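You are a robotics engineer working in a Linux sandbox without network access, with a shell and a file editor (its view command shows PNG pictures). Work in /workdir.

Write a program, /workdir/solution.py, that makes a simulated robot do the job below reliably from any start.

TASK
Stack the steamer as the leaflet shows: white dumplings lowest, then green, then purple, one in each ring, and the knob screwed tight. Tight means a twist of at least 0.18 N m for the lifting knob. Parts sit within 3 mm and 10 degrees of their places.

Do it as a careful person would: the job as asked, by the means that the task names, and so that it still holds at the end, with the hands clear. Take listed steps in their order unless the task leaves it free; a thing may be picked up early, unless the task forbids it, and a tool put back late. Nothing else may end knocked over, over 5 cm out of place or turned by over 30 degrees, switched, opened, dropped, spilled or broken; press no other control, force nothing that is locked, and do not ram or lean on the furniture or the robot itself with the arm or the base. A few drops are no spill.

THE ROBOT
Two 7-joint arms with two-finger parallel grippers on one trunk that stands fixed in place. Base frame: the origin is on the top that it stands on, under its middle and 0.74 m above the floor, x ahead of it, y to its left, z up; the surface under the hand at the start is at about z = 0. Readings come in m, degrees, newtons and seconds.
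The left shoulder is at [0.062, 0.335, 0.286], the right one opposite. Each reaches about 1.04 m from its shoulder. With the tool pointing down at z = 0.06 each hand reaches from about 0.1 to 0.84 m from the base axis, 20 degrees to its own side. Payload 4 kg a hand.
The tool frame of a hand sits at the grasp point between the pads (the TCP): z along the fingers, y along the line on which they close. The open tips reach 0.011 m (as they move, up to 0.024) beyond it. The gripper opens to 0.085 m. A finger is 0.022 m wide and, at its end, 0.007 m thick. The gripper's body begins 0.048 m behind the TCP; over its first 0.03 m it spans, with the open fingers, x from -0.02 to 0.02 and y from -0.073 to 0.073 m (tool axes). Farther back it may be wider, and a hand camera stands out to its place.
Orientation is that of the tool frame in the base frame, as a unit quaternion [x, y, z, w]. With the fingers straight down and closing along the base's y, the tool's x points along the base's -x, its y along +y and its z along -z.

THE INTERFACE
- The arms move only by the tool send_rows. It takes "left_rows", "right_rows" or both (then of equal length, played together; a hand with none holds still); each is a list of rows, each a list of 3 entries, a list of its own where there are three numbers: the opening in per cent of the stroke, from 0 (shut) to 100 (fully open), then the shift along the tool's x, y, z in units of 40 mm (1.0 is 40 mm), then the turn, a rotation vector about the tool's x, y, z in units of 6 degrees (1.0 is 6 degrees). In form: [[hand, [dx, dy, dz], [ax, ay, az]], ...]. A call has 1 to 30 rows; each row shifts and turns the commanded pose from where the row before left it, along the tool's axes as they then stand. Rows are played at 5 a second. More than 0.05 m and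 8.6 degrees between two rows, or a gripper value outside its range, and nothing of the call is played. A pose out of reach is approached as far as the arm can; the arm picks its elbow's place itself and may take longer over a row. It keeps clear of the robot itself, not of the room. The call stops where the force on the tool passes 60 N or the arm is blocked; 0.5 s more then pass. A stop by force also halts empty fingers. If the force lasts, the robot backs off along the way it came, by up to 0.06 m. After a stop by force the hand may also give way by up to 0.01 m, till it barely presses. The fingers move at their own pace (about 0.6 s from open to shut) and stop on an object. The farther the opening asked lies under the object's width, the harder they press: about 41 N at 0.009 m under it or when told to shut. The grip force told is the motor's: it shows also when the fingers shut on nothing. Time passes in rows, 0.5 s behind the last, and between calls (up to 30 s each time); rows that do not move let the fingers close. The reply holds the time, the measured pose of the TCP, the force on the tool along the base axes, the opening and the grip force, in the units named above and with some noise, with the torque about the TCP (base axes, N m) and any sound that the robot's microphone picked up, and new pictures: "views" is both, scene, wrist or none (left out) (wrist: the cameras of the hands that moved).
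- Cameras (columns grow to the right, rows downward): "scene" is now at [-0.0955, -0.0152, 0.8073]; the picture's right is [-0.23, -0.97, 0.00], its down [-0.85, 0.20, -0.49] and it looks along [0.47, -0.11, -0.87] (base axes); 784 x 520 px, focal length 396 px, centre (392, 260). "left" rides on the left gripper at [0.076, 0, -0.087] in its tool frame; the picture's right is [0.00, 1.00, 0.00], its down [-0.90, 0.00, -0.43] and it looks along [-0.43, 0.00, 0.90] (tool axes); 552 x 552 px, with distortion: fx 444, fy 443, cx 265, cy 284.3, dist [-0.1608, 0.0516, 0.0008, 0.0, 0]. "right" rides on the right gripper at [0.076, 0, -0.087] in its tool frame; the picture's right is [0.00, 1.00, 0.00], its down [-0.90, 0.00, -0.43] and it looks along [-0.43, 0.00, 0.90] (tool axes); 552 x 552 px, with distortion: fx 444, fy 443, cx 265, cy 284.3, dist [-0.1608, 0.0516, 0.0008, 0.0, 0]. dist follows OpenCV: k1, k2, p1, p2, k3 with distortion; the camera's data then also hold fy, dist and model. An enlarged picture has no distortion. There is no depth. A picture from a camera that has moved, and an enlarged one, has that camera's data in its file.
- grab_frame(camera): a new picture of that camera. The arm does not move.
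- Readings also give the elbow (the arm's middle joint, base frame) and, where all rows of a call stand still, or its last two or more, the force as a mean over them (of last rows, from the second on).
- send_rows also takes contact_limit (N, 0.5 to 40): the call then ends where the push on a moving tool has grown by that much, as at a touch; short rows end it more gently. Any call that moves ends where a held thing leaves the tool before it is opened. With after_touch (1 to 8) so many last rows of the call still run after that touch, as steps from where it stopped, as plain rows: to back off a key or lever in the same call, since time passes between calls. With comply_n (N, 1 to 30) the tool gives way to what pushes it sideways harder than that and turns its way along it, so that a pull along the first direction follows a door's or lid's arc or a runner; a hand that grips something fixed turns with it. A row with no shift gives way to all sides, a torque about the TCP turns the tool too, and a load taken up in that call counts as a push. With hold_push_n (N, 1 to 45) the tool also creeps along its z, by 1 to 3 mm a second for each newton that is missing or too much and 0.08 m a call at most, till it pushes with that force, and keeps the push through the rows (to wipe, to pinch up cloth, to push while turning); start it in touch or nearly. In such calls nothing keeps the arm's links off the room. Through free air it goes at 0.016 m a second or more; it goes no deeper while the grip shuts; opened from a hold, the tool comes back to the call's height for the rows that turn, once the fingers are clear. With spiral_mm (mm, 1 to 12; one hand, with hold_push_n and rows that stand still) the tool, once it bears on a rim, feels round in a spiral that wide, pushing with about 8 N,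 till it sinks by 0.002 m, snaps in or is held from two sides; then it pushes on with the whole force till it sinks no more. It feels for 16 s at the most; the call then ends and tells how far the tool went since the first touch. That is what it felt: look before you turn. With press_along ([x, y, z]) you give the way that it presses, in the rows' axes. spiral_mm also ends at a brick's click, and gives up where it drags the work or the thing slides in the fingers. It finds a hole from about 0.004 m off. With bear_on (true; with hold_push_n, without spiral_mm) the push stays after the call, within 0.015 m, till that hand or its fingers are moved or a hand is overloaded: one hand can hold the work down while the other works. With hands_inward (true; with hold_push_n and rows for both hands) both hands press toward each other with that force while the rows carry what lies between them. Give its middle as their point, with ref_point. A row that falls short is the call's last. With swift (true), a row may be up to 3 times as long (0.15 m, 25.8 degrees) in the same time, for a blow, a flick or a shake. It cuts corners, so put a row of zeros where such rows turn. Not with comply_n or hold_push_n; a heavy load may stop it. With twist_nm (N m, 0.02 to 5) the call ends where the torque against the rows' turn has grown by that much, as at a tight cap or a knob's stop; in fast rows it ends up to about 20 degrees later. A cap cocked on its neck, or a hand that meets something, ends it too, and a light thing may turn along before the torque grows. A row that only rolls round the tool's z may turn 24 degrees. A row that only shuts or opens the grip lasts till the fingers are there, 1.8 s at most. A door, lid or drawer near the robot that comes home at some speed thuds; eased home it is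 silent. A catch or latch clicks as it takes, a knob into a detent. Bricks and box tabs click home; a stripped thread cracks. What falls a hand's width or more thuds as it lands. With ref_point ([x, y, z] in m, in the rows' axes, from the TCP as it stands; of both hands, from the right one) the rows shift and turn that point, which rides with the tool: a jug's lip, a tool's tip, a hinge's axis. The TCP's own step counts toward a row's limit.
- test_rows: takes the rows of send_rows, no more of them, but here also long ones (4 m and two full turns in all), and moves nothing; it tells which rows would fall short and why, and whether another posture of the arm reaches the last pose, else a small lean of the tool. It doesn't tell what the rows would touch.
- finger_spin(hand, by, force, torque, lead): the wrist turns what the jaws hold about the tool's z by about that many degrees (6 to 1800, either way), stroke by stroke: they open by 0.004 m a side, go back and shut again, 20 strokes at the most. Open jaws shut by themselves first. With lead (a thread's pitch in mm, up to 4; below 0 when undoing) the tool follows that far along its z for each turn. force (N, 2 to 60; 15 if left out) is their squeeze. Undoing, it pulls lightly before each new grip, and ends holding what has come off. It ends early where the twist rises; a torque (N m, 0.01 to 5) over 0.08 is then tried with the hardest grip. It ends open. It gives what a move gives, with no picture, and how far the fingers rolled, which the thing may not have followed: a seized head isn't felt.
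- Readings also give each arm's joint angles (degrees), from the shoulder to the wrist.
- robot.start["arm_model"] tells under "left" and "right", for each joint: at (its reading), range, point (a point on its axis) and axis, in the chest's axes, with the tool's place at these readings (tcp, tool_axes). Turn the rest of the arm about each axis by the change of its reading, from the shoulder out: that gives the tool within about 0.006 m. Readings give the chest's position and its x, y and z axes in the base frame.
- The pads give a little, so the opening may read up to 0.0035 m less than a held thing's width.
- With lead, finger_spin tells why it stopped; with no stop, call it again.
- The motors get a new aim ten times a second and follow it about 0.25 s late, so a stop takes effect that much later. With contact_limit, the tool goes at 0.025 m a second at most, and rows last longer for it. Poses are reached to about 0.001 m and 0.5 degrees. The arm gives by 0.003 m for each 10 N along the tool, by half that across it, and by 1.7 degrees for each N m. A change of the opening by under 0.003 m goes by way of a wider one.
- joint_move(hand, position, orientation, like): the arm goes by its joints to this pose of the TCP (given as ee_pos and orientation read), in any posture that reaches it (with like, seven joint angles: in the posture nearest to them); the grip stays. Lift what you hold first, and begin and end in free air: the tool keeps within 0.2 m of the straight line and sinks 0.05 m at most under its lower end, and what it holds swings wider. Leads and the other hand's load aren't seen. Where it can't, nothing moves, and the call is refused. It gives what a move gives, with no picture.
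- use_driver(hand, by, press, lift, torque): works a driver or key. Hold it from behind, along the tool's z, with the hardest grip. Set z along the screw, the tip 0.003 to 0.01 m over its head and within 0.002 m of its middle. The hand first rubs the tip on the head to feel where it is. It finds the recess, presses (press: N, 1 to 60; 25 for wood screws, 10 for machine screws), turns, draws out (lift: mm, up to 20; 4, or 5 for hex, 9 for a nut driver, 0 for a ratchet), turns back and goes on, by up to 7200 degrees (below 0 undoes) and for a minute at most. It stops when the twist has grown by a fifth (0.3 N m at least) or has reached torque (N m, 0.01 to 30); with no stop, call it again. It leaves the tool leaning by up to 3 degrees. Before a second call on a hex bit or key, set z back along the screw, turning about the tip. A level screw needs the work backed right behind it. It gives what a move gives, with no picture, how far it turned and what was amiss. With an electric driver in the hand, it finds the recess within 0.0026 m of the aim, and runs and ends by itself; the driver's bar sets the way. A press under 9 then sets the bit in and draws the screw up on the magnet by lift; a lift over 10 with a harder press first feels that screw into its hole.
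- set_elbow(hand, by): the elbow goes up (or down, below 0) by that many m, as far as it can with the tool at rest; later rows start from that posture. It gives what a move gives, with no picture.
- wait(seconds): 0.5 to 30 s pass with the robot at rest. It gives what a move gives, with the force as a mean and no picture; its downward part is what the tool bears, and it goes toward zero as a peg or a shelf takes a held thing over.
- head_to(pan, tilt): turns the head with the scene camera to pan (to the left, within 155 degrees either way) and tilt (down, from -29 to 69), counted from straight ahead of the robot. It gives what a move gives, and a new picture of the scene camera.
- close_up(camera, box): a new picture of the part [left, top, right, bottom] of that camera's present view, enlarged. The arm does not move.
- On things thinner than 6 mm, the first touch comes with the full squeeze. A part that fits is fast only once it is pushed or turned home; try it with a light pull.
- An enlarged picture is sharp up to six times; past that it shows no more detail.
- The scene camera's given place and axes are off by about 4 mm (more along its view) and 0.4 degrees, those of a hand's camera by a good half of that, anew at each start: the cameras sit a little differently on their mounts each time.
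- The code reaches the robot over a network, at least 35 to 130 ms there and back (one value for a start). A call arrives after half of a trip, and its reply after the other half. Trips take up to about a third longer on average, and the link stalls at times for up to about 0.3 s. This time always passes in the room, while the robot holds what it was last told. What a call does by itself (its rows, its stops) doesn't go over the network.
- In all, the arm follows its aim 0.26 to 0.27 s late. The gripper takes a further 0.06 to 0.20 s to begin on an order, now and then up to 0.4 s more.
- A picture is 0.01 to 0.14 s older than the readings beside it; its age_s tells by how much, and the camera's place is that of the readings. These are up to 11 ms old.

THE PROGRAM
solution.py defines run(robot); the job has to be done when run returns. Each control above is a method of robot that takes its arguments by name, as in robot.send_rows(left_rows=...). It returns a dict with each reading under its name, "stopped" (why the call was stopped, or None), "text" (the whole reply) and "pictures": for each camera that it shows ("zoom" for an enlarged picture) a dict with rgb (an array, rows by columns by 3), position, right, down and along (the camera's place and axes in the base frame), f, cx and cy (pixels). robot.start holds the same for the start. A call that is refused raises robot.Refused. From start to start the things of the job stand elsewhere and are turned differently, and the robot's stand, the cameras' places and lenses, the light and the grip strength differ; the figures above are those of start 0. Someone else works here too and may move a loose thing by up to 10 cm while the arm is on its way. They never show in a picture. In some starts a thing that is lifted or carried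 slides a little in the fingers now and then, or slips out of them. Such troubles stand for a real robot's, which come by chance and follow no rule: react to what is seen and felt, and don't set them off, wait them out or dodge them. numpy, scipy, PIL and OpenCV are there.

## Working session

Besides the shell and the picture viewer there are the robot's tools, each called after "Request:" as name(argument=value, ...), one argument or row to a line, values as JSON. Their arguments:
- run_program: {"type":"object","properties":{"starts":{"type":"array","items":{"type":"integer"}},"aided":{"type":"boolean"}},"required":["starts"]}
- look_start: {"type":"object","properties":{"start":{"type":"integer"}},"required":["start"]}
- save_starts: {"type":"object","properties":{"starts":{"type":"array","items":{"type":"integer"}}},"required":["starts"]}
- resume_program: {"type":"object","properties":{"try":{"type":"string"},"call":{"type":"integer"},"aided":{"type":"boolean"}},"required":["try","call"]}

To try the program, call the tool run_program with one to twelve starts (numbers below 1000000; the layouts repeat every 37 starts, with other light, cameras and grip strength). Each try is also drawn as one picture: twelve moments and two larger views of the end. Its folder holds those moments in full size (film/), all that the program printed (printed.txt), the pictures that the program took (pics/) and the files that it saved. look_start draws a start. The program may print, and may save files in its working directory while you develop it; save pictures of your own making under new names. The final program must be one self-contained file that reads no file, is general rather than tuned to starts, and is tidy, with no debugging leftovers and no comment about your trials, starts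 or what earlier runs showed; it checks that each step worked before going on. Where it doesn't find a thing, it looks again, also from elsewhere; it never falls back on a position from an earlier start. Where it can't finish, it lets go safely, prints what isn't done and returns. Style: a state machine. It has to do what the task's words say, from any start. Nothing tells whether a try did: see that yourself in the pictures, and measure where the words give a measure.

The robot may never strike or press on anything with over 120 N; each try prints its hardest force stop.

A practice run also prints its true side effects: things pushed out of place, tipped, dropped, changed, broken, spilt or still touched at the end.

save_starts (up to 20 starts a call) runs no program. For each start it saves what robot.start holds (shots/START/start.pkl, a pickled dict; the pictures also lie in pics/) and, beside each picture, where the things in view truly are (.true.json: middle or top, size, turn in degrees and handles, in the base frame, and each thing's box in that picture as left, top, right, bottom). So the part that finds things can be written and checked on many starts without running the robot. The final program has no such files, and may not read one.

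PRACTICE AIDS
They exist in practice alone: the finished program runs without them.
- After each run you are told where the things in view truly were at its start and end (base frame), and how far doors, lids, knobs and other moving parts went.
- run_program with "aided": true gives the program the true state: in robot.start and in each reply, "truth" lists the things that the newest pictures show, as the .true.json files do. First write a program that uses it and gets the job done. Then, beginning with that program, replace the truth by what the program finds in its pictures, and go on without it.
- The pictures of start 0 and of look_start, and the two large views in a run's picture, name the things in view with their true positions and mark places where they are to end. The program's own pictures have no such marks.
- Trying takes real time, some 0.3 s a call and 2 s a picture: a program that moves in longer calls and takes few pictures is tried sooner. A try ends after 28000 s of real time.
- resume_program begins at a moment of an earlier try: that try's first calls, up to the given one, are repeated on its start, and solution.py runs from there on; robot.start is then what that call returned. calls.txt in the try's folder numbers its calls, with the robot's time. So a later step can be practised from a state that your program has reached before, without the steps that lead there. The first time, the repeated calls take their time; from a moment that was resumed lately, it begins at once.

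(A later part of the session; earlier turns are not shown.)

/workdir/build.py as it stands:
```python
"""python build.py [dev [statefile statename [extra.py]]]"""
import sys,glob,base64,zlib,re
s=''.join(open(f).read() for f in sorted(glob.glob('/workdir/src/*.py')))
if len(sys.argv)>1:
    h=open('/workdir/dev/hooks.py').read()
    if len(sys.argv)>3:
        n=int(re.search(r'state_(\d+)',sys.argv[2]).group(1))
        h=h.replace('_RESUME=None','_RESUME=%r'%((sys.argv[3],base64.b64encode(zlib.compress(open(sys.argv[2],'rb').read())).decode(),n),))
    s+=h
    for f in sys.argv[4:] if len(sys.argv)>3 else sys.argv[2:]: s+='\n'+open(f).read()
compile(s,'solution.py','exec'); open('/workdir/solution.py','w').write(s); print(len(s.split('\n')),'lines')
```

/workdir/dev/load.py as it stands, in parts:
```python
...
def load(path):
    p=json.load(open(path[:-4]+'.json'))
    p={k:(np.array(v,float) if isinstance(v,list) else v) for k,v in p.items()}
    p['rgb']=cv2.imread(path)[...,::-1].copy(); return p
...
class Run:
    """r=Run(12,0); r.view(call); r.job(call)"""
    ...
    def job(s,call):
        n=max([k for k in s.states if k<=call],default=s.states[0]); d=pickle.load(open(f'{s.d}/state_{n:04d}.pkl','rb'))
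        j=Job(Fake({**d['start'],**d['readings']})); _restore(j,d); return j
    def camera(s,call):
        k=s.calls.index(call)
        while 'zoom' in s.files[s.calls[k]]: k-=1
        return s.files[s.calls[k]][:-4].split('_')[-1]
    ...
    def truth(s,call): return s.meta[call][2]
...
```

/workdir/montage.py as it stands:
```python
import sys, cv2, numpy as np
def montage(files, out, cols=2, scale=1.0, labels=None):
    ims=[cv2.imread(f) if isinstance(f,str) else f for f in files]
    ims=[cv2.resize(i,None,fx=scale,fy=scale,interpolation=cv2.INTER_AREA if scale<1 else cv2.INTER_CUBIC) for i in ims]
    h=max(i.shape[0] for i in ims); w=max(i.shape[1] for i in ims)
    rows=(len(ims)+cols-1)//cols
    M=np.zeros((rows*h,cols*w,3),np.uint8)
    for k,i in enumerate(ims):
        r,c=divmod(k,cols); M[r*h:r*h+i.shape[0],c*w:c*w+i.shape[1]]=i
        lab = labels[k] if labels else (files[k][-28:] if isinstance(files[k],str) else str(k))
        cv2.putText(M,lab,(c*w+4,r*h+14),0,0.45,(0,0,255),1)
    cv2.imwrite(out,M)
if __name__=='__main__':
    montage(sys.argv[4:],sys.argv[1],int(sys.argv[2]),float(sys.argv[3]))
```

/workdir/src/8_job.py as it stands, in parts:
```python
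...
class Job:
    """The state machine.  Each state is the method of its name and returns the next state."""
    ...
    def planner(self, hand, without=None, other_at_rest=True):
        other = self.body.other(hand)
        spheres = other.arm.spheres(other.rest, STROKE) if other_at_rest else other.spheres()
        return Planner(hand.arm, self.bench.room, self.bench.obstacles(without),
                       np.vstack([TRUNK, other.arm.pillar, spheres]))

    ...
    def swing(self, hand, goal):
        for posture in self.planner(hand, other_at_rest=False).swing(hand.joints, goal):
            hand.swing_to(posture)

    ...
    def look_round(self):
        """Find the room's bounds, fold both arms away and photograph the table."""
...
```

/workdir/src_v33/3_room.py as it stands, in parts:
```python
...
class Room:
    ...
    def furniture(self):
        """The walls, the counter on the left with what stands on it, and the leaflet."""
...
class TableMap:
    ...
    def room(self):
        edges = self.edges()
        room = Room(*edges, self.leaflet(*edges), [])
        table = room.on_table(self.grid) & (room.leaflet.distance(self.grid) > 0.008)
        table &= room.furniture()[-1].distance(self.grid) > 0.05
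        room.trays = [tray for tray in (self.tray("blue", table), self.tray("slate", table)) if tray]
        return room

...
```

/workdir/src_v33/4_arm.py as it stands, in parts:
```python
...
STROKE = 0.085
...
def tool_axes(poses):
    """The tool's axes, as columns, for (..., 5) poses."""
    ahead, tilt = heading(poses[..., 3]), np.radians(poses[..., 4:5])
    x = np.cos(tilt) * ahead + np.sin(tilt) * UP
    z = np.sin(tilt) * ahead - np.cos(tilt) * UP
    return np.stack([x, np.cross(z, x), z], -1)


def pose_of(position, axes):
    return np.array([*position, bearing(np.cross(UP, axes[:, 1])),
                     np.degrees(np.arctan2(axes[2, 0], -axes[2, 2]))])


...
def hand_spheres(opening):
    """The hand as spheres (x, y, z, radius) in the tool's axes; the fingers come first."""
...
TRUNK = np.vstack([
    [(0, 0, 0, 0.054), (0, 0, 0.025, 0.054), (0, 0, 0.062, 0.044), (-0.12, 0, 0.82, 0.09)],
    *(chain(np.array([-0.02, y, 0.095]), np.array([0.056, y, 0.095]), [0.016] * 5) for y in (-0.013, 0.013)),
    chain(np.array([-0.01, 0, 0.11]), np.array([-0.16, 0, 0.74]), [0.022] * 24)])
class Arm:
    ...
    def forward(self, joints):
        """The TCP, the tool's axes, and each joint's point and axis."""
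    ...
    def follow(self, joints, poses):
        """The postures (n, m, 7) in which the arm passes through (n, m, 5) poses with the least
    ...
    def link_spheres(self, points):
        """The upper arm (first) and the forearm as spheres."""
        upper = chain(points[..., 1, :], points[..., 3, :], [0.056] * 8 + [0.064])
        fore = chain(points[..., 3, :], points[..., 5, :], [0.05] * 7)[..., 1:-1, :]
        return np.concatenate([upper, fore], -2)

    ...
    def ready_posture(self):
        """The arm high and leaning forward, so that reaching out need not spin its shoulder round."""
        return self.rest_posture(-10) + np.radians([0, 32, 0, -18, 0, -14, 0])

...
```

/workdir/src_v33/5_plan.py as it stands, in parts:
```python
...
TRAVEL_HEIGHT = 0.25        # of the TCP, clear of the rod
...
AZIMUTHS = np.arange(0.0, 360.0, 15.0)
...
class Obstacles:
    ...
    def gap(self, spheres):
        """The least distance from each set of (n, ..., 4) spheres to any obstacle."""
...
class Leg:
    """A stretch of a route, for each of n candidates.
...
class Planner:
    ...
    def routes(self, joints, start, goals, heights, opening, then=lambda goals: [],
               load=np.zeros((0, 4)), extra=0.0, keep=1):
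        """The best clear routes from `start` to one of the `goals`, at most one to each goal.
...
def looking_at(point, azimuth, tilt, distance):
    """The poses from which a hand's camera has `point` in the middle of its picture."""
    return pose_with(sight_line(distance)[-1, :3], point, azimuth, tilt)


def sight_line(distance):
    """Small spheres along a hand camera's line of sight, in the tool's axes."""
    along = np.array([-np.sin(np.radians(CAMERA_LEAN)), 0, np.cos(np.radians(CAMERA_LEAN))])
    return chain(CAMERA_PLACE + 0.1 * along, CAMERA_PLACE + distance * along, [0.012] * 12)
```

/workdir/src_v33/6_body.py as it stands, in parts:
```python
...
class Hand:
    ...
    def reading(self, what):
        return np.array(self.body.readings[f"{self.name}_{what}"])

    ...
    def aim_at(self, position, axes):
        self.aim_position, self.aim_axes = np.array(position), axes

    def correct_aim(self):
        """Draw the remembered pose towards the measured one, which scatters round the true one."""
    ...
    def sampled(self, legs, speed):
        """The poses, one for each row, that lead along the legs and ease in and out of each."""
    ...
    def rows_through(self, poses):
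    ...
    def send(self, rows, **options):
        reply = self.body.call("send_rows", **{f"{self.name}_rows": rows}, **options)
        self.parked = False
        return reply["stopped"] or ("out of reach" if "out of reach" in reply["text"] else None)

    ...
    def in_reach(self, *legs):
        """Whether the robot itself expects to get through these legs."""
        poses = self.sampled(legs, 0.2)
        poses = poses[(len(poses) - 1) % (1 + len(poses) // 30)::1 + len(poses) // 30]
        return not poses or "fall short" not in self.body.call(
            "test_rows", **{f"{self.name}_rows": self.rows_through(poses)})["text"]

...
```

```bash
cd /workdir && for d in runs/02[5-9]_* runs/03[0-1]_*; do grep -E "left the tool|RAISED Slipped" -B4 $d/printed.txt | grep -E "pick|left the tool|Slipped" | cut -c1-130 | sed "s|^|${d#runs/} |"; done | grep -v RAISED | head -50; python - <<'E'
import sys; sys.path.insert(0,'/workdir')
from montage import montage
import glob
fs=[sorted(glob.glob(f'/workdir/runs/034_start{s}/film/*'))[-1] for s in (59,61,85,87)]
print(fs); print(sorted(glob.glob('/workdir/runs/034_start61/film/*')))
E
```

```text
028_start9    c 114 send_rows right [0.405, -0.0987, 0.053] F [1.0, 0.9, 2.4] M [-0.13, 0.05, 0.08] op 0.0341 0.1 stopped in row 3 (right han
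030_start40    c 479 send_rows right [0.459, 0.1668, 0.1754] F [0.3, -0.3, 2.1] M [-0.02, 0.14, -0.05] op 0.0002 19.0 stopped in row 8 (right 
030_start50    c 234 send_rows left [0.3629, -0.0199, 0.1658] F [1.0, 1.1, 1.9] M [-0.02, -0.03, 0.04] op 0.0344 0.1 stopped in row 8 (left ha
031_start46    c 542 send_rows right [0.224, 0.0923, 0.0932] F [0.4, -0.1, -0.3] M [-0.01, 0.06, 0.04] op 0.0001 22.9 stopped in row 14 (right
031_start47    c 528 send_rows right [0.4421, -0.4422, 0.2423] F [-0.4, -0.7, 0.8] M [-0.01, 0.03, 0.0] op 0.0342 0.0 stopped in row 10 (right
031_start55    c 160 send_rows right [0.5863, -0.3888, 0.1571] F [0.3, 0.4, 2.3] M [0.03, 0.1, -0.02] op 0.0341 0.2 stopped in row 8 (right ha
['/workdir/runs/034_start59/film/11_989s.png', '/workdir/runs/034_start61/film/11_1385s.png', '/workdir/runs/034_start85/film/11_1168s.png', '/workdir/runs/034_start87/film/11_1114s.png']
['/workdir/runs/034_start61/film/00_0s.png', '/workdir/runs/034_start61/film/01_35s.png', '/workdir/runs/034_start61/film/02_85s.png', '/workdir/runs/034_start61/film/03_167s.png', '/workdir/runs/034_start61/film/04_267s.png', '/workdir/runs/034_start61/film/05_421s.png', '/workdir/runs/034_start61/film/06_616s.png', '/workdir/runs/034_start61/film/07_760s.png', '/workdir/runs/034_start61/film/08_875s.png', '/workdir/runs/034_start61/film/09_1099s.png', '/workdir/runs/034_start61/film/10_1288s.png', '/workdir/runs/034_start61/film/11_1385s.png']
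```

View /workdir/runs/034_start61/film.png

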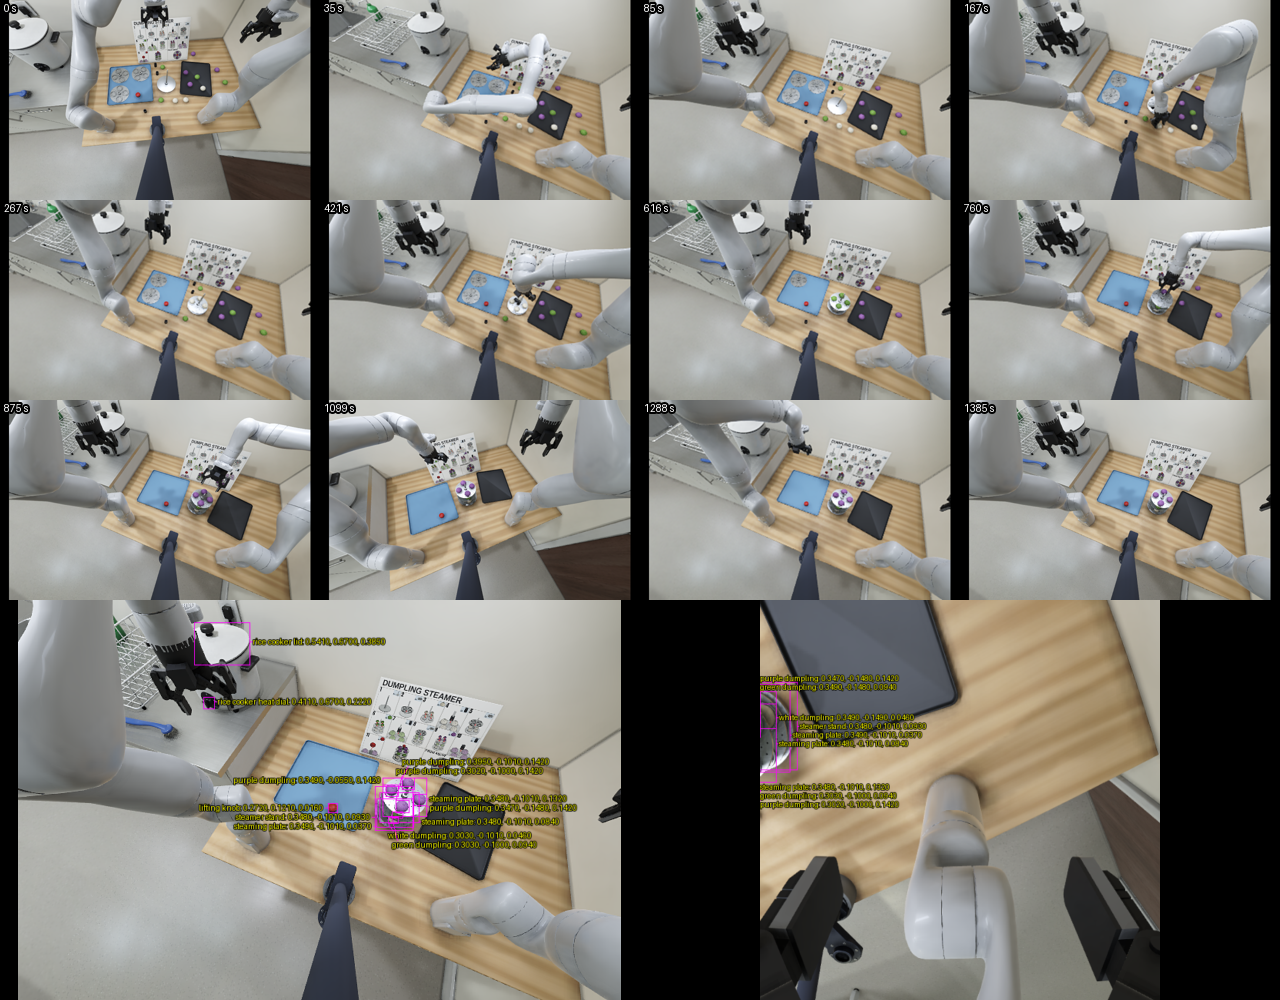

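```bash
cd /workdir && awk '/DROP 243/,/#30[0-9] /' runs/034_start61/printed.txt | cut -c1-200 | head -34; cat > tmp/p4.py <<'E'
exec(open('/workdir/dev/load.py').read())
a=Run(34,61); b=Run(34,59); c=Run(34,85); d=Run(34,87); e=Run(34,57)
ca=[k for k in a.calls if k>243][:2]
cd=[k for k in d.calls if k>451][:14]; print(cd,[d.camera(k) for k in cd])
fs=[a.files[ca[0]],b.files[526],b.files[551],c.files[656],c.files[[k for k in c.calls if k<656][-1]],d.files[cd[0]],e.files[739],e.files[[k for k in e.calls if k<739][-1]]]
montage(fs,'tmp/m1.png',4,0.85,['61','59','59','85','85','87','57','57'])
print([t for t in a.truth(ca[0]) if 'slee' in t['name']])
print([t for t in b.truth(526) if 'plate' in t['name']])
print([t for t in d.truth(cd[0]) if 'slee' in t['name']])
E
python tmp/p4.py
```

```text
DROP 243 sleeve [  0.357   -0.1082   0.2469 134.9178  50.0164]
    RAISED Slipped()
[ 358.9] #244 recover
[ 361.5] #246 inspect
    cpu 2.0
    stacked 5 stand [ 0.3485 -0.1005  0.    ] -0.1 offs [2.2, 0.9, 1.5, 2.0] loose on it []
[ 363.3] #249 choose
    pick right sleeve [ 0.5308 -0.0329  0.    ] grip [ 0. 50.] cost 3.1    cpu 0.1
[ 363.3] #249 approach
    sight 252 True [ 0.5314 -0.0324  0.    ] d [0.6292 0.5189] ('green du', [0.509, -0.09, 0.015], -150.0, 0)
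[ 371.2] #252 grasp
    sight 254 True [ 0.5311 -0.0326  0.    ] d [-0.2465 -0.2277] ('green du', [0.509, -0.09, 0.015], -150.0, 0)
   c 256 send_rows right [0.5202, -0.0331, 0.0365] F [0.0, 0.1, -0.1] M [-0.05, -0.02, 0.0] op 0.0384 0.1  {} 
[ 376.9] #257 carry
[ 381.4] #260 thread_on
   c 264 send_rows right [0.3377, -0.0943, 0.2032] F [-0.5, -0.3, -0.3] M [0.01, 0.03, -0.04] op 0.0218 43.0 stopped in row 9 (right hand): TOUCH {} 
    felt 121.3 off [-0.6097  0.2771]
   c 265 send_rows right [0.3368, -0.0942, 0.1601] F [-4.2, 0.1, 2.0] M [-0.02, 0.0, -0.01] op 0.0218 43.1  {} 
   c 267 send_rows right [0.3367, -0.0943, 0.1333] F [0.6, 0.2, -0.2] M [-0.02, 0.0, 0.03] op 0.0218 42.9 stopped in row 8 (right hand): TOUCH {} 
    felt 51.4 off [ 0.0102 -0.0949]
   c 269 send_rows right [0.3369, -0.0939, 0.1269] F [-3.5, 0.2, -0.6] M [-0.01, 0.02, -0.03] op 0.0218 42.9 stopped in row 4 (right hand): TOUCH {} 
    felt 45.0 off [-0.058   0.5031]
   c 271 send_rows right [0.3369, -0.0942, 0.1101] F [-3.6, -0.6, -1.3] M [-0.02, 0.03, -0.03] op 0.0218 42.9 stopped in row 6 (right hand): TOUCH {} 
    felt 28.2 off [ 0.1559 -0.4359]
   c 273 send_rows right [0.3362, -0.0951, 0.0968] F [-3.8, 0.7, -0.1] M [-0.03, 0.01, -0.04] op 0.0218 43.2 stopped in row 6 (right hand): TOUCH {} 
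    felt 14.9 off [-0.2237 -0.1622]
   c 275 send_rows right [0.3374, -0.0932, 0.0876] F [-4.5, 1.6, 1.5] M [0.01, 0.03, -0.02] op 0.0218 42.9  {} 
   c 276 send_rows right [0.3372, -0.0932, 0.0818] F [-4.7, 0.3, 1.3] M [0.0, 0.0, -0.02] op 0.0218 43.1 stopped in row 8 (right hand): TOUCH {} 
    felt -0.1 off [0.2135 0.4352]
[ 418.7] #278 inspect
    cpu 2.0
    stacked 6 stand [ 0.3476 -0.1015  0.    ] -0.1 offs [0.7, 1.9, 1.8, 1.9] loose on it []
[ 420.5] #281 choose
    pick right plate [0.2995 0.2616 0.004 ] grip [45.1748 50.    ] cost 1.8    cpu 0.2
[457, 458, 459, 460, 461, 464, 467, 474, 477, 480, 483, 486, 489, 496] ['right', 'scene', 'scene', 'scene', 'scene', 'right', 'right', 'left', 'left', 'left', 'left', 'left', 'left', 'right']
[{'name': 'spacer sleeve', 'centre': [0.37, -0.079, 0.041], 'size': [0.022, 0.022, 0.031], 'yaw': -47.0, 'tilt': 90, 'foot_top_z': [0.027, 0.056]}, {'name': 'spacer sleeve', 'centre': [0.14, 0.074, 0.016], 'size': [0.022, 0.022, 0.031], 'yaw': 19.0, 'tilt': 0, 'foot_top_z': [0.0, 0.031]}]
[{'name': 'steaming plate', 'centre': [0.358, -0.017, 0.037], 'size': [0.144, 0.144, 0.017], 'yaw': -87.0, 'tilt': 0, 'foot_top_z': [0.028, 0.045]}, {'name': 'steaming plate', 'centre': [0.421, 0.109, 0.023], 'size': [0.144, 0.144, 0.017], 'yaw': -57.0, 'tilt': 0, 'foot_top_z': [0.014, 0.031]}, {'name': 'steaming plate', 'centre': [0.358, -0.017, 0.085], 'size': [0.144, 0.144, 0.017], 'yaw': -177.0, 'tilt': 0, 'foot_top_z': [0.076, 0.093]}]
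[{'name': 'spacer sleeve', 'centre': [0.29, 0.189, 0.041], 'size': [0.022, 0.022, 0.031], 'yaw': 127.0, 'tilt': 90, 'foot_top_z': [0.027, 0.056]}, {'name': 'spacer sleeve', 'centre': [0.247, 0.156, 0.061], 'size': [0.022, 0.022, 0.031], 'yaw': 22.0, 'tilt': 0, 'foot_top_z': [0.045, 0.076]}]
```

View /workdir/tmp/m1.png

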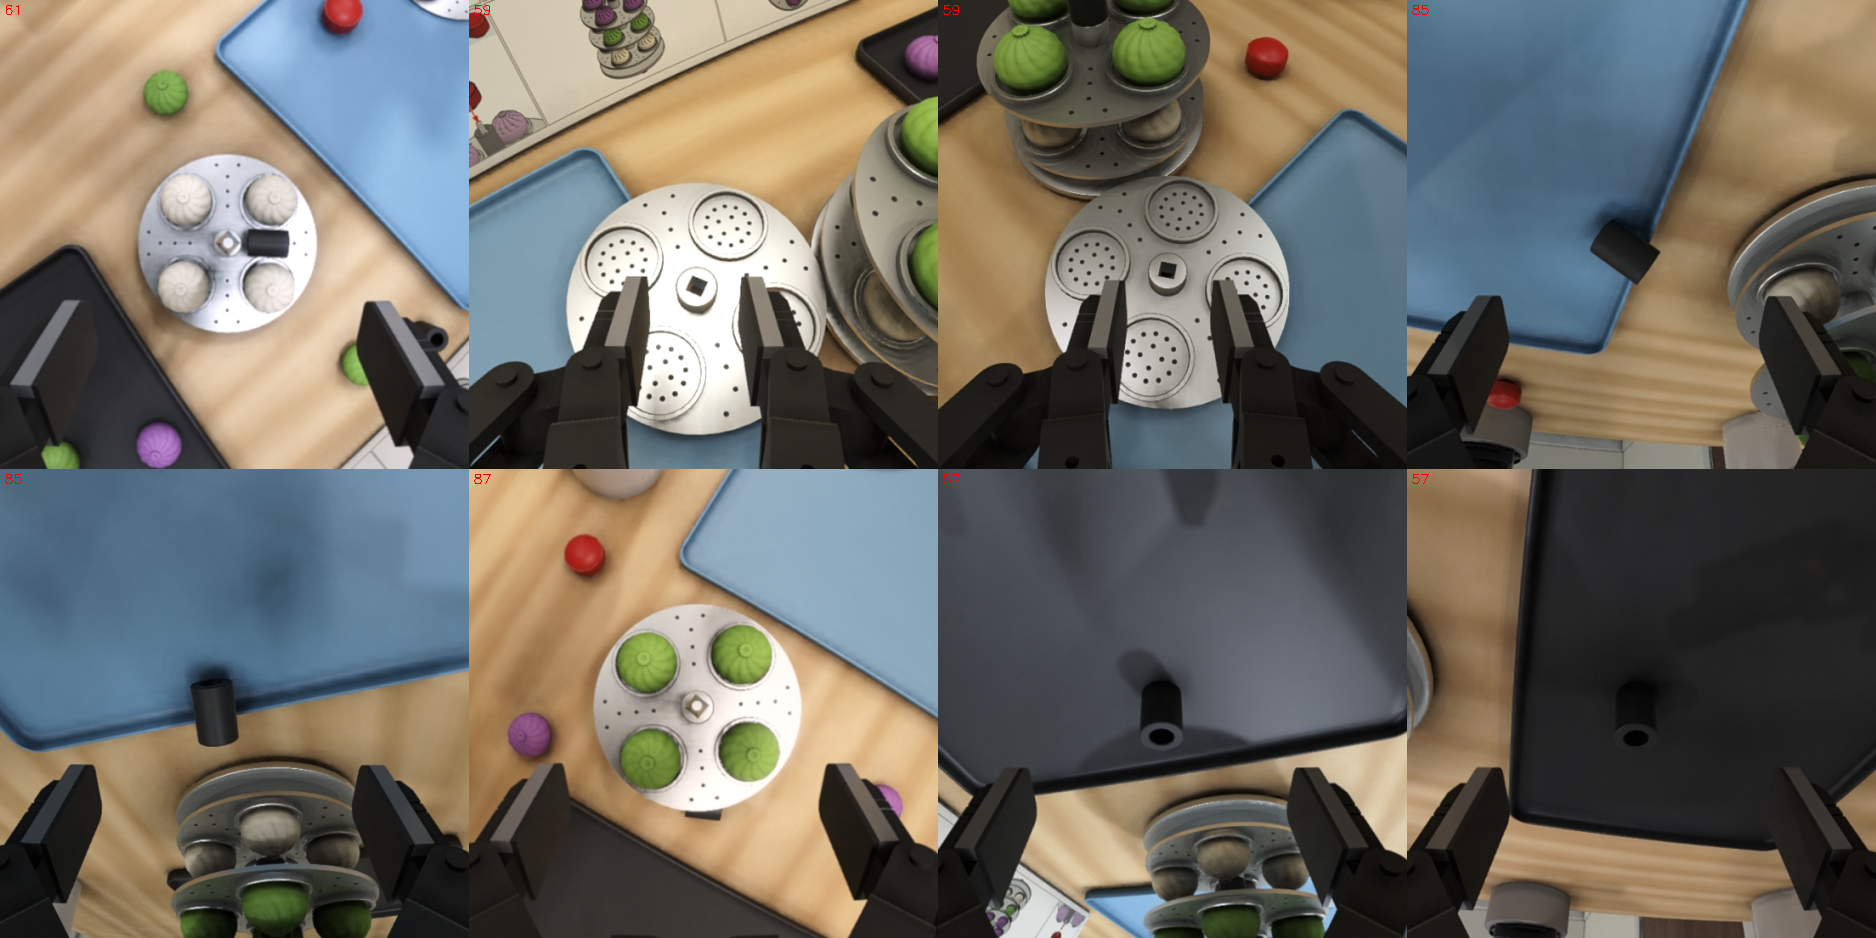

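```bash
cd /workdir && cat > tmp/p5.py <<'E'
exec(open('/workdir/dev/load.py').read())
r=Run(34,75); print(r.states[10:26])
j=r.job(158); h=j.body.hands[1]; A=h.arm
print('at stop',h.pose,np.degrees(h.joints),h.reading('elbow'))
print('limits',np.degrees(A.limits).T)
nh=len(hand_spheres(0.05)); k=len(TRUNK)+11+nh+14+11
rb=r.meta[156][3]; H=rb[k:k+nh,:3]; Lk=rb[k+nh:]
print('links at 156',Lk[[0,8,13]])
z=(H[-10]-H[-1]); z/=np.linalg.norm(z); tcp=H[-10]+0.112*z; x=H[-7]-tcp+0.098*z; x/=np.linalg.norm(x)
ax=np.column_stack([x,np.cross(z,x),z]); p0=pose_of(tcp,ax); print('pose156',p0)
def res(q):
    t,T,P,_=A.forward(q[None]); return np.concatenate([t[0]-tcp,(T[0]-ax).ravel()*0.3,(A.link_spheres(P[0])-Lk)[:,:3].ravel()])
best=min((least_squares(res,A.ready_posture()+np.random.default_rng(s).normal(0,0.7,7)*(s>0)) for s in range(20)),key=lambda f:round(f.cost,6))
q0=best.x; print('q156',np.degrees(q0),best.cost)
print(r.meta[156][2][:3])
pickle.dump((q0,p0),open('tmp/q156.pkl','wb'))
print(j.bench.loose[-1].at, [ (t.kind.name,t.at) for t in j.bench.loose if t.doubtful])
print(j.body.readings['text'])
E
python tmp/p5.py
```

```text
[113, 123, 126, 134, 137, 139, 146, 158, 160, 162, 165, 169, 179, 194, 204, 207]
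at stop [ 0.2073 -0.333   0.3283 59.4282 37.6786] [ -89.3   76.9 -162.1  127.4   29.4   89.7  -11.2] [ 0.0474 -0.7369  0.3825]
limits [[-175. -126. -175.    2. -175. -117. -175.]
 [ 175.  126.  175.  145.  175.  117.  175.]]
links at 156 [[ 0.0612 -0.3354  0.2858  0.056 ]
 [ 0.2181 -0.3063  0.6751  0.064 ]
 [ 0.3175 -0.2793  0.4342  0.05  ]]
pose156 [  0.2299  -0.2739   0.0957  -0.0927 -20.2815]
q156 [ 10.4931  22.2955  -0.9423 134.6064  -5.1307  43.1436  -7.1839] 3.808038106631686e-08
[{'name': 'steamer stand', 'centre': [0.348, -0.222, 0.093], 'size': [0.148, 0.148, 0.186], 'yaw': -91.0, 'tilt': 0, 'foot_top_z': [0.0, 0.186]}, {'name': 'steaming plate', 'centre': [0.348, -0.222, 0.037], 'size': [0.144, 0.144, 0.017], 'yaw': 179.0, 'tilt': 0, 'foot_top_z': [0.028, 0.045]}, {'name': 'white dumpling', 'centre': [0.19, -0.273, 0.015], 'size': [0.04, 0.04, 0.03], 'yaw': 85.0, 'tilt': 0, 'foot_top_z': [0.0, 0.03]}]
[ 0.1435 -0.3812  0.    ] [('white dumpling', array([ 0.1894, -0.2733,  0.    ])), ('white dumpling', array([ 0.1104, -0.494 ,  0.    ])), ('white dumpling', array([ 0.1435, -0.3812,  0.    ]))]
clock: 259.6
left_ee_pos: [0.2192, 0.3564, 0.4479]
left_orientation: [0.996, 0.087, 0.001, 0.0]
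left_ft_force: [0.3, 0.3, 0.2]
left_moment: [-0.01, 0.01, 0.0]
left_opening: 0.0853
left_finger_force: 0.0
left_joint angles: [-10.2, -20.1, -0.1, 96.0, 0.0, 103.9, 0.1]
left_elbow: [-0.082, 0.31, 0.6816]
right_ee_pos: [0.2073, -0.333, 0.3283]
right_orientation: [0.823, 0.467, 0.277, -0.166]
right_ft_force: [-0.4, -0.4, -0.3]
right_moment: [-0.02, -0.02, 0.01]
right_opening: 0.0851
right_finger_force: 0.0
right_joint angles: [-89.3, 76.9, -162.1, 127.4, 29.4, 89.7, -11.2]
right_elbow: [0.0474, -0.7369, 0.3825]
right joints allow a turn about the tool's z of: [280.0, -200.0]
the right upper arm leant on something, up to 205 N
chest position: [0.0002, -0.0001, 0.2858]
chest axes: [[1.0, 0.0, -0.0001], [0.0, 1.0, 0.0], [0.0001, 0.0, 1.0]]
head pan, tilt: [22.1, 62.0]
hardest press of base, trunk or arm so far: 203 N
stops so far: 1
stopped in row 20 (right hand): the arm was blocked (upper arm on something outside); the commanded pose is now the measured one
```

```bash
cd /workdir && cat > tmp/p6.py <<'E'
exec(open('/workdir/dev/load.py').read())
r=Run(34,75); j=r.job(146); h=j.body.hands[1]; A=h.arm
q0,p0=pickle.load(open('tmp/q156.pkl','rb'))
point=np.array([0.1894,-0.2733,0.012])
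goals=looking_at(point,*(np.ravel(p) for p in np.meshgrid(AZIMUTHS,(-20,65))),0.2)
P=j.planner(h)
rs=P.routes(q0,p0,goals,(0.0,TRAVEL_HEIGHT,0.33),STROKE,lambda ends:[Leg(ends[:,None],STROKE,True,sight_line(0.15))],keep=40)
for rt in rs:
    poses=np.concatenate(rt.legs[:3]); d=np.linalg.norm((poses-[0.2073,-0.333,0.3283,59.4,37.7])*[1,1,1,.003,.003],axis=1).min()
    print(round(rt.cost,1),rt.legs[2][-1],round(d,3))
    if d<0.03:
        q,pts,ok=A.follow(q0[None],poses[None])
        h.aim_at(p0[:3],tool_axes(p0)); sp=np.array(h.sampled(rt.legs[:3],0.2)); q2,pts2,_=A.follow(q0[None],sp[None])
        for a,b,c in zip(poses,q[0],pts[0]): print('   ',a,np.degrees(b).round(0),c[3])
        print('  sampled')
        for a,b,c in zip(sp,q2[0],pts2[0]): print('   ',a,np.degrees(b).round(0),c[3])
E
python tmp/p6.py
```

```text
2.3 [  0.2189  -0.2438   0.096   45.     -20.    ] 0.215
2.3 [  0.2311  -0.2733   0.096   -0.     -20.    ] 0.268
2.8 [  0.2255  -0.2525   0.096   30.     -20.    ] 0.225
2.9 [  0.2102  -0.2372   0.096   60.     -20.    ] 0.212
3.1 [  0.2296  -0.2841   0.096  -15.     -20.    ] 0.269
3.9 [  0.246   -0.3299   0.0608 135.      65.    ] 0.105
4.0 [  0.2588  -0.3133   0.0608 150.      65.    ] 0.084
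4.0 [  0.2002  -0.2331   0.096   75.     -20.    ] 0.211
7.0 [   0.2101   -0.1959    0.0608 -105.       65.    ] 0.257
10.5 [ 0.1894 -0.3534  0.0608 90.     65.    ] 0.004
    [  0.2299  -0.2739   0.1543  -0.0927 -20.2815] [ 11.  13.  -1. 130.  -4.  57.  -8.] [ 0.1535 -0.3181  0.6959]
    [  0.2299  -0.2739   0.2129  -0.0927 -20.2815] [ 11.   6.  -1. 124.  -4.  70.  -9.] [ 0.1018 -0.3278  0.7045]
    [  0.2299  -0.2739   0.2714  -0.0927 -20.2815] [ 11.   1.  -1. 117.  -4.  83. -10.] [ 0.0648 -0.3347  0.7066]
    [  0.2299  -0.2739   0.33    -0.0927 -20.2815] [ 11.  -3.  -0. 109.  -4.  94. -11.] [ 0.0417 -0.339   0.7061]
    [  0.2289  -0.2794   0.33     4.9125 -15.5436] [ 11.  -6.  -1. 110.  -2.  91.  -7.] [ 0.015  -0.3446  0.7039]
    [  0.2277  -0.2848   0.33     9.9176 -10.8058] [ 12. -10.  -1. 112.  -1.  89.  -3.] [-0.0131 -0.351   0.6996]
    [ 0.2263 -0.29    0.33   14.9228 -6.0679] [ 12. -15.  -1. 115.   0.  86.   2.] [-0.042  -0.3581  0.693 ]
    [ 0.2247 -0.2952  0.33   19.9279 -1.33  ] [ 13. -19.   1. 117.   0.  83.   7.] [-0.071  -0.3662  0.684 ]
    [ 0.2231 -0.3002  0.33   24.9331  3.4078] [ 14. -23.   3. 119.   0.  81.  14.] [-0.0988 -0.3758  0.6727]
    [ 0.2212 -0.3051  0.33   29.9382  8.1457] [ 16. -27.   7. 122.   0.  78.  20.] [-0.1244 -0.3878  0.6595]
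    [ 0.2192 -0.3099  0.33   34.9434 12.8835] [ 18. -32.  11. 124.   0.  76.  27.] [-0.1469 -0.4028  0.6448]
    [ 0.2171 -0.3146  0.33   39.9485 17.6214] [ 21. -36.  16. 125.  -0.  74.  34.] [-0.1657 -0.4214  0.6289]
    [ 0.2148 -0.3191  0.33   44.9537 22.3593] [ 24. -40.  22. 127.  -0.  73.  41.] [-0.1801 -0.4437  0.612 ]
    [ 0.2124 -0.3235  0.33   49.9588 27.0971] [ 28. -43.  28. 128.  -0.  73.  47.] [-0.1901 -0.4698  0.5939]
    [ 0.2099 -0.3278  0.33   54.964  31.835 ] [ 32. -47.  35. 128.  -0.  72.  52.] [-0.1954 -0.499   0.5743]
    [ 0.2073 -0.3319  0.33   59.9691 36.5728] [ 37. -51.  41. 129.   0.  73.  57.] [-0.196  -0.5303  0.553 ]
    [ 0.2046 -0.3359  0.33   64.9743 41.3107] [ 41. -55.  46. 128.   1.  74.  62.] [-0.1918 -0.5626  0.5298]
    [ 0.2017 -0.3397  0.33   69.9794 46.0486] [ 46. -59.  52. 128.   1.  75.  66.] [-0.1831 -0.5945  0.5049]
    [ 0.1988 -0.3433  0.33   74.9846 50.7864] [ 51. -63.  56. 127.   2.  77.  69.] [-0.1703 -0.6246  0.4789]
    [ 0.1957 -0.3469  0.33   79.9897 55.5243] [ 55. -67.  60. 125.   2.  79.  72.] [-0.1539 -0.6519  0.4523]
    [ 0.1926 -0.3502  0.33   84.9949 60.2621] [ 59. -71.  64. 124.   2.  82.  74.] [-0.1344 -0.6761  0.4258]
    [ 0.1894 -0.3534  0.33   90.     65.    ] [ 63. -75.  67. 123.   2.  84.  76.] [-0.1126 -0.6966  0.3997]
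    [ 0.1894 -0.3534  0.2627 90.     65.    ] [ 64. -82.  76. 128.  11.  81.  79.] [-0.1138 -0.7073  0.3537]
    [ 0.1894 -0.3534  0.1954 90.     65.    ] [ 64. -89.  85. 130.  22.  78.  81.] [-0.1142 -0.7128  0.3031]
    [ 0.1894 -0.3534  0.1281 90.     65.    ] [ 64. -96.  94. 131.  33.  77.  83.] [-0.1154 -0.711   0.25  ]
    [ 0.1894 -0.3534  0.0608 90.     65.    ] [  63. -103.  104.  128.   44.   77.   87.] [-0.1177 -0.7015  0.1982]
  sampled
    [  0.2299  -0.2739   0.1152  -0.0927 -20.2815] [ 10.  19.  -1. 133.  -5.  48.  -7.] [ 0.1954 -0.3106  0.6838]
    [  0.2299  -0.2739   0.1543  -0.0927 -20.2815] [ 10.  13.  -1. 130.  -4.  57.  -8.] [ 0.1535 -0.3182  0.696 ]
    [  0.2299  -0.2739   0.1933  -0.0927 -20.2815] [ 11.   8.  -1. 126.  -4.  66.  -9.] [ 0.1174 -0.3249  0.7027]
    [  0.2299  -0.2739   0.2324  -0.0927 -20.2815] [ 10.   4.  -1. 122.  -4.  74. -10.] [ 0.0878 -0.3304  0.7057]
    [  0.2299  -0.2739   0.2714  -0.0927 -20.2815] [ 11.   1.  -1. 117.  -4.  83. -10.] [ 0.0648 -0.3347  0.7066]
    [  0.2299  -0.2739   0.3105  -0.0927 -20.2815] [ 11.  -2.  -1. 111.  -4.  90. -11.] [ 0.0479 -0.3378  0.7064]
    [  0.2299  -0.2739   0.33    -0.0927 -20.2815] [ 11.  -3.  -1. 109.  -4.  94. -11.] [ 0.0417 -0.339   0.7061]
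    [  0.2293  -0.277    0.33     2.7227 -17.6164] [ 11.  -5.  -1. 110.  -3.  93.  -9.] [ 0.0269 -0.342   0.7051]
    [  0.228   -0.2831   0.33     8.3535 -12.2863] [ 12.  -9.  -1. 112.  -1.  90.  -4.] [-0.0042 -0.3488  0.7012]
    [ 0.2265 -0.289   0.33   13.9843 -6.9562] [ 12. -14.  -1. 114.  -0.  86.   1.] [-0.0366 -0.3565  0.6945]
    [ 0.2248 -0.2949  0.33   19.6151 -1.6262] [ 13. -19.   1. 117.   0.  83.   7.] [-0.0693 -0.3653  0.6846]
    [ 0.2229 -0.3005  0.33   25.2459  3.7039] [ 14. -23.   3. 119.   0.  80.  14.] [-0.1006 -0.376   0.672 ]
    [ 0.2208 -0.306   0.33   30.8767  9.034 ] [ 16. -28.   7. 122.   0.  78.  22.] [-0.129  -0.3896  0.6569]
    [ 0.2186 -0.3114  0.33   36.5075 14.3641] [ 18. -33.  13. 124.  -0.  75.  30.] [-0.1534 -0.4072  0.6401]
    [ 0.2161 -0.3166  0.33   42.1383 19.6942] [ 22. -37.  19. 126.  -0.  74.  37.] [-0.1727 -0.4295  0.6219]
    [ 0.2135 -0.3216  0.33   47.7691 25.0243] [ 26. -42.  26. 127.  -1.  73.  44.] [-0.1865 -0.4565  0.6024]
    [ 0.2107 -0.3265  0.33   53.3999 30.3544] [ 31. -46.  33. 128.  -0.  72.  51.] [-0.1945 -0.4878  0.5813]
    [ 0.2078 -0.3311  0.33   59.0306 35.6845] [ 36. -50.  40. 129.   0.  73.  57.] [-0.1966 -0.5224  0.5582]
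    [ 0.2047 -0.3356  0.33   64.6614 41.0146] [ 41. -55.  46. 128.   1.  74.  62.] [-0.1926 -0.5586  0.5328]
    [ 0.2015 -0.3399  0.33   70.2922 46.3447] [ 46. -59.  52. 128.   1.  76.  66.] [-0.183  -0.5944  0.5052]
    [ 0.1982 -0.344   0.33   75.923  51.6748] [ 51. -64.  57. 126.   2.  78.  70.] [-0.1681 -0.628   0.4762]
    [ 0.1948 -0.3479  0.33   81.5538 57.0049] [ 56. -68.  62. 125.   2.  80.  73.] [-0.1488 -0.6582  0.4465]
    [ 0.1912 -0.3516  0.33   87.1846 62.335 ] [ 61. -73.  66. 123.   2.  83.  76.] [-0.1259 -0.6841  0.417 ]
    [ 0.1894 -0.3534  0.33   90.     65.    ] [ 63. -75.  68. 123.   1.  84.  77.] [-0.1133 -0.6954  0.4023]
    [ 0.1894 -0.3534  0.3108 90.     65.    ] [ 63. -77.  70. 124.   4.  83.  77.] [-0.1138 -0.699   0.3896]
    [ 0.1894 -0.3534  0.2723 90.     65.    ] [ 64. -80.  75. 127.   9.  81.  79.] [-0.1142 -0.7053  0.363 ]
    [ 0.1894 -0.3534  0.2339 90.     65.    ] [ 64. -84.  80. 129.  15.  79.  80.] [-0.1142 -0.71    0.3348]
    [ 0.1894 -0.3534  0.1954 90.     65.    ] [ 64. -88.  85. 130.  22.  78.  81.] [-0.1143 -0.7127  0.3053]
    [ 0.1894 -0.3534  0.157  90.     65.    ] [ 64. -92.  91. 131.  28.  77.  83.] [-0.1147 -0.7129  0.2749]
    [ 0.1894 -0.3534  0.1185 90.     65.    ] [ 64. -96.  96. 130.  34.  77.  84.] [-0.1155 -0.7104  0.2445]
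    [ 0.1894 -0.3534  0.08   90.     65.    ] [  63. -101.  101.  129.   41.   77.   86.] [-0.1168 -0.7054  0.2147]
    [ 0.1894 -0.3534  0.0608 90.     65.    ] [  63. -103.  104.  128.   43.   77.   87.] [-0.1174 -0.7021  0.2004]
```

```bash
cd /workdir && cat > tmp/x_arm.py <<'E'
def run(robot):
    j=_JOB[0]=Job(robot); j.look_round(); rng=np.random.default_rng(int(robot.start['pictures']['scene']['rgb'].sum())); D=[]
    furn=Obstacles(boxes=j.bench.room.furniture())
    for h in j.body.hands[::-1]:
        for k in range(14):
            j.swing(h,h.arm.ready_posture())
            for m in range(3):
                P=j.planner(h)
                for _ in range(30):
                    g=np.array([[rng.uniform(0.14,0.3) if m!=1 else rng.uniform(0.3,0.45),h.arm.foot[1]*rng.uniform(0.3,1.2),rng.uniform(0.28,0.36),rng.uniform(-120,120),rng.choice([-25,0,25,50,65])]])
                    rs=P.routes(h.joints,h.pose,g,(0.0,),STROKE)
                    if rs and h.in_reach(*rs[0].legs): break
                else: break
                poses=h.sampled(rs[0].legs,0.2); n=(2,2,4)[k%3]; stop=False
                for f in range(0,len(poses),n):
                    part=np.array(poses[f:f+n]); q=h.joints; t=j.body.readings['clock']
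                    pts=h.arm.follow(q[None],part[None])[1]
                    if furn.gap(h.arm.link_spheres(pts)[:,:,1:])[0]<0.13: stop=True; break
                    s=h.send(h.rows_through(part)); h.aim_at(part[-1][:3],tool_axes(part[-1])); h.correct_aim()
                    D.append((h.name,k,m,q,part,h.joints,j.body.readings['clock']-t,s))
                    if s: stop=True; break
                if stop: break
        j.swing(h,h.rest); h.parked=True
    _pk.dump((D,{k:v for k,v in robot.start.items() if k in('arm_model','chest position','chest axes')}),open('arm.pkl','wb')); print(len(D))
E
python build.py dev tmp/x_arm.py; grep -h "room" runs/034_*/printed.txt | cut -c60-140
```

```text
2730 lines
 room 0.745 0.747 -0.447 [0.6047 0.1639 0.1369] 2
 room 0.793 0.747 -0.447 [0.6528 0.147  0.1369] 2
 room 0.796 0.594 -0.6 [0.6587 0.0109 0.1369] 2
 room 0.799 0.495 -0.699 [ 0.6438 -0.102   0.1369] 2
 room 0.796 0.594 -0.6 [0.6498 0.027  0.1369] 2
 room 0.799 0.399 -0.795 [ 0.6438 -0.204   0.1369] 2
 room 0.742 0.747 -0.447 [0.6048 0.162  0.1369] 2
 room 0.796 0.594 -0.6 [0.6558 0.018  0.1369] 2
 room 0.796 0.747 -0.447 [0.6558 0.198  0.1369] 2
 room 0.79 0.393 -0.801 [ 0.6438 -0.204   0.1369] 2
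 room 0.745 0.744 -0.45 [0.6077 0.1541 0.1369] 2
 room 0.796 0.597 -0.597 [0.6527 0.0431 0.1369] 2
```

Request:
run_program(
  starts=[75,57],
  aided=true,
)

```text
start 75: the program ran to its end; ended at 539 s after 463 calls; force stops 0; side effects: none; picture: runs/035_start75/film.png
truly, at the start (base frame, m): steamer stand middle [0.348, -0.222, 0.093], turned -91.0 degrees; steaming plate middle [0.466, 0.162, 0.013], turned -70.0 degrees; white dumpling middle [0.198, -0.277, 0.015], turned 93.0 degrees; white dumpling middle [0.623, -0.517, 0.015], turned -159.0 degrees; spacer sleeve middle [0.241, -0.202, 0.016], turned -180.0 degrees; steaming plate middle [0.466, -0.004, 0.013], turned -35.0 degrees; green dumpling middle [0.419, -0.444, 0.019], turned -44.0 degrees; green dumpling middle [0.285, -0.399, 0.019], turned 96.0 degrees; green dumpling middle [0.496, -0.445, 0.019], turned -79.0 degrees; spacer sleeve middle [0.17, -0.098, 0.016], turned -29.0 degrees; steaming plate middle [0.3, 0.162, 0.013], turned -90.0 degrees; purple dumpling middle [0.345, -0.655, 0.015], turned 130.0 degrees; purple dumpling middle [0.353, -0.426, 0.019], turned -164.0 degrees; purple dumpling middle [0.505, -0.581, 0.015], turned 154.0 degrees; purple dumpling middle [0.489, -0.172, 0.015], turned 139.0 degrees; spacer sleeve middle [0.138, -0.192, 0.016], turned 153.0 degrees
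truly, at the end (base frame, m): steamer stand middle [0.348, -0.222, 0.093], turned -91.0 degrees; steaming plate middle [0.466, 0.162, 0.013], turned -70.0 degrees; white dumpling middle [0.198, -0.277, 0.015], turned 93.0 degrees; white dumpling middle [0.144, -0.382, 0.015], turned 88.0 degrees; white dumpling middle [0.623, -0.517, 0.015], turned -159.0 degrees; white dumpling middle [0.112, -0.491, 0.015], turned 105.0 degrees; spacer sleeve middle [0.241, -0.202, 0.016], turned -180.0 degrees; steaming plate middle [0.466, -0.004, 0.013], turned -35.0 degrees; green dumpling middle [0.133, -0.599, 0.015], turned -36.0 degrees; green dumpling middle [0.419, -0.444, 0.019], turned -44.0 degrees; green dumpling middle [0.285, -0.399, 0.019], turned 96.0 degrees; green dumpling middle [0.496, -0.445, 0.019], turned -79.0 degrees; spacer sleeve middle [0.17, -0.098, 0.016], turned -29.0 degrees; steaming plate middle [0.3, 0.162, 0.013], turned -90.0 degrees; purple dumpling middle [0.345, -0.655, 0.015], turned 130.0 degrees; purple dumpling middle [0.353, -0.426, 0.019], turned -164.0 degrees
[   0.0] #0 look_round
352

start 57: the program ran to its end; ended at 392 s after 343 calls; force stops 0; side effects: none; picture: runs/035_start57/film.png
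truly, at the start (base frame, m): steamer stand middle [0.36, 0.148, 0.093], turned -91.0 degrees; steaming plate middle [0.466, 0.512, 0.013], turned -70.0 degrees; white dumpling middle [0.165, -0.175, 0.015], turned -74.0 degrees; white dumpling middle [0.249, -0.281, 0.015], turned 16.0 degrees; white dumpling middle [0.588, -0.147, 0.015], turned 62.0 degrees; white dumpling middle [0.192, 0.019, 0.015], turned 60.0 degrees; spacer sleeve middle [0.269, 0.411, 0.02], turned 45.0 degrees; steaming plate middle [0.466, 0.346, 0.013], turned -35.0 degrees; green dumpling middle [0.481, 0.084, 0.015], turned -169.0 degrees; green dumpling middle [0.38, -0.291, 0.015], turned -59.0 degrees; green dumpling middle [0.262, -0.127, 0.019], turned 6.0 degrees; green dumpling middle [0.33, -0.09, 0.019], turned -40.0 degrees; spacer sleeve middle [0.169, 0.4, 0.016], turned -175.0 degrees; steaming plate middle [0.3, 0.512, 0.013], turned -90.0 degrees; purple dumpling middle [0.448, -0.04, 0.019], turned 21.0 degrees; purple dumpling middle [0.183, 0.141, 0.015], turned 120.0 degrees
truly, at the end (base frame, m): steamer stand middle [0.36, 0.148, 0.093], turned -91.0 degrees; steaming plate middle [0.466, 0.512, 0.013], turned -70.0 degrees; white dumpling middle [0.165, -0.175, 0.015], turned -74.0 degrees; white dumpling middle [0.249, -0.281, 0.015], turned 16.0 degrees; white dumpling middle [0.588, -0.147, 0.015], turned 62.0 degrees; white dumpling middle [0.192, 0.019, 0.015], turned 60.0 degrees; spacer sleeve middle [0.269, 0.411, 0.02], turned 45.0 degrees; steaming plate middle [0.466, 0.346, 0.013], turned -35.0 degrees; green dumpling middle [0.481, 0.084, 0.015], turned -169.0 degrees; green dumpling middle [0.38, -0.291, 0.015], turned -59.0 degrees; green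 dumpling middle [0.262, -0.127, 0.019], turned 6.0 degrees; green dumpling middle [0.33, -0.09, 0.019], turned -40.0 degrees; spacer sleeve middle [0.169, 0.4, 0.016], turned -175.0 degrees; steaming plate middle [0.3, 0.512, 0.013], turned -90.0 degrees; purple dumpling middle [0.448, -0.04, 0.019], turned 21.0 degrees; purple dumpling middle [0.183, 0.141, 0.015], turned 120.0 degrees
[   0.0] #0 look_round
248
```

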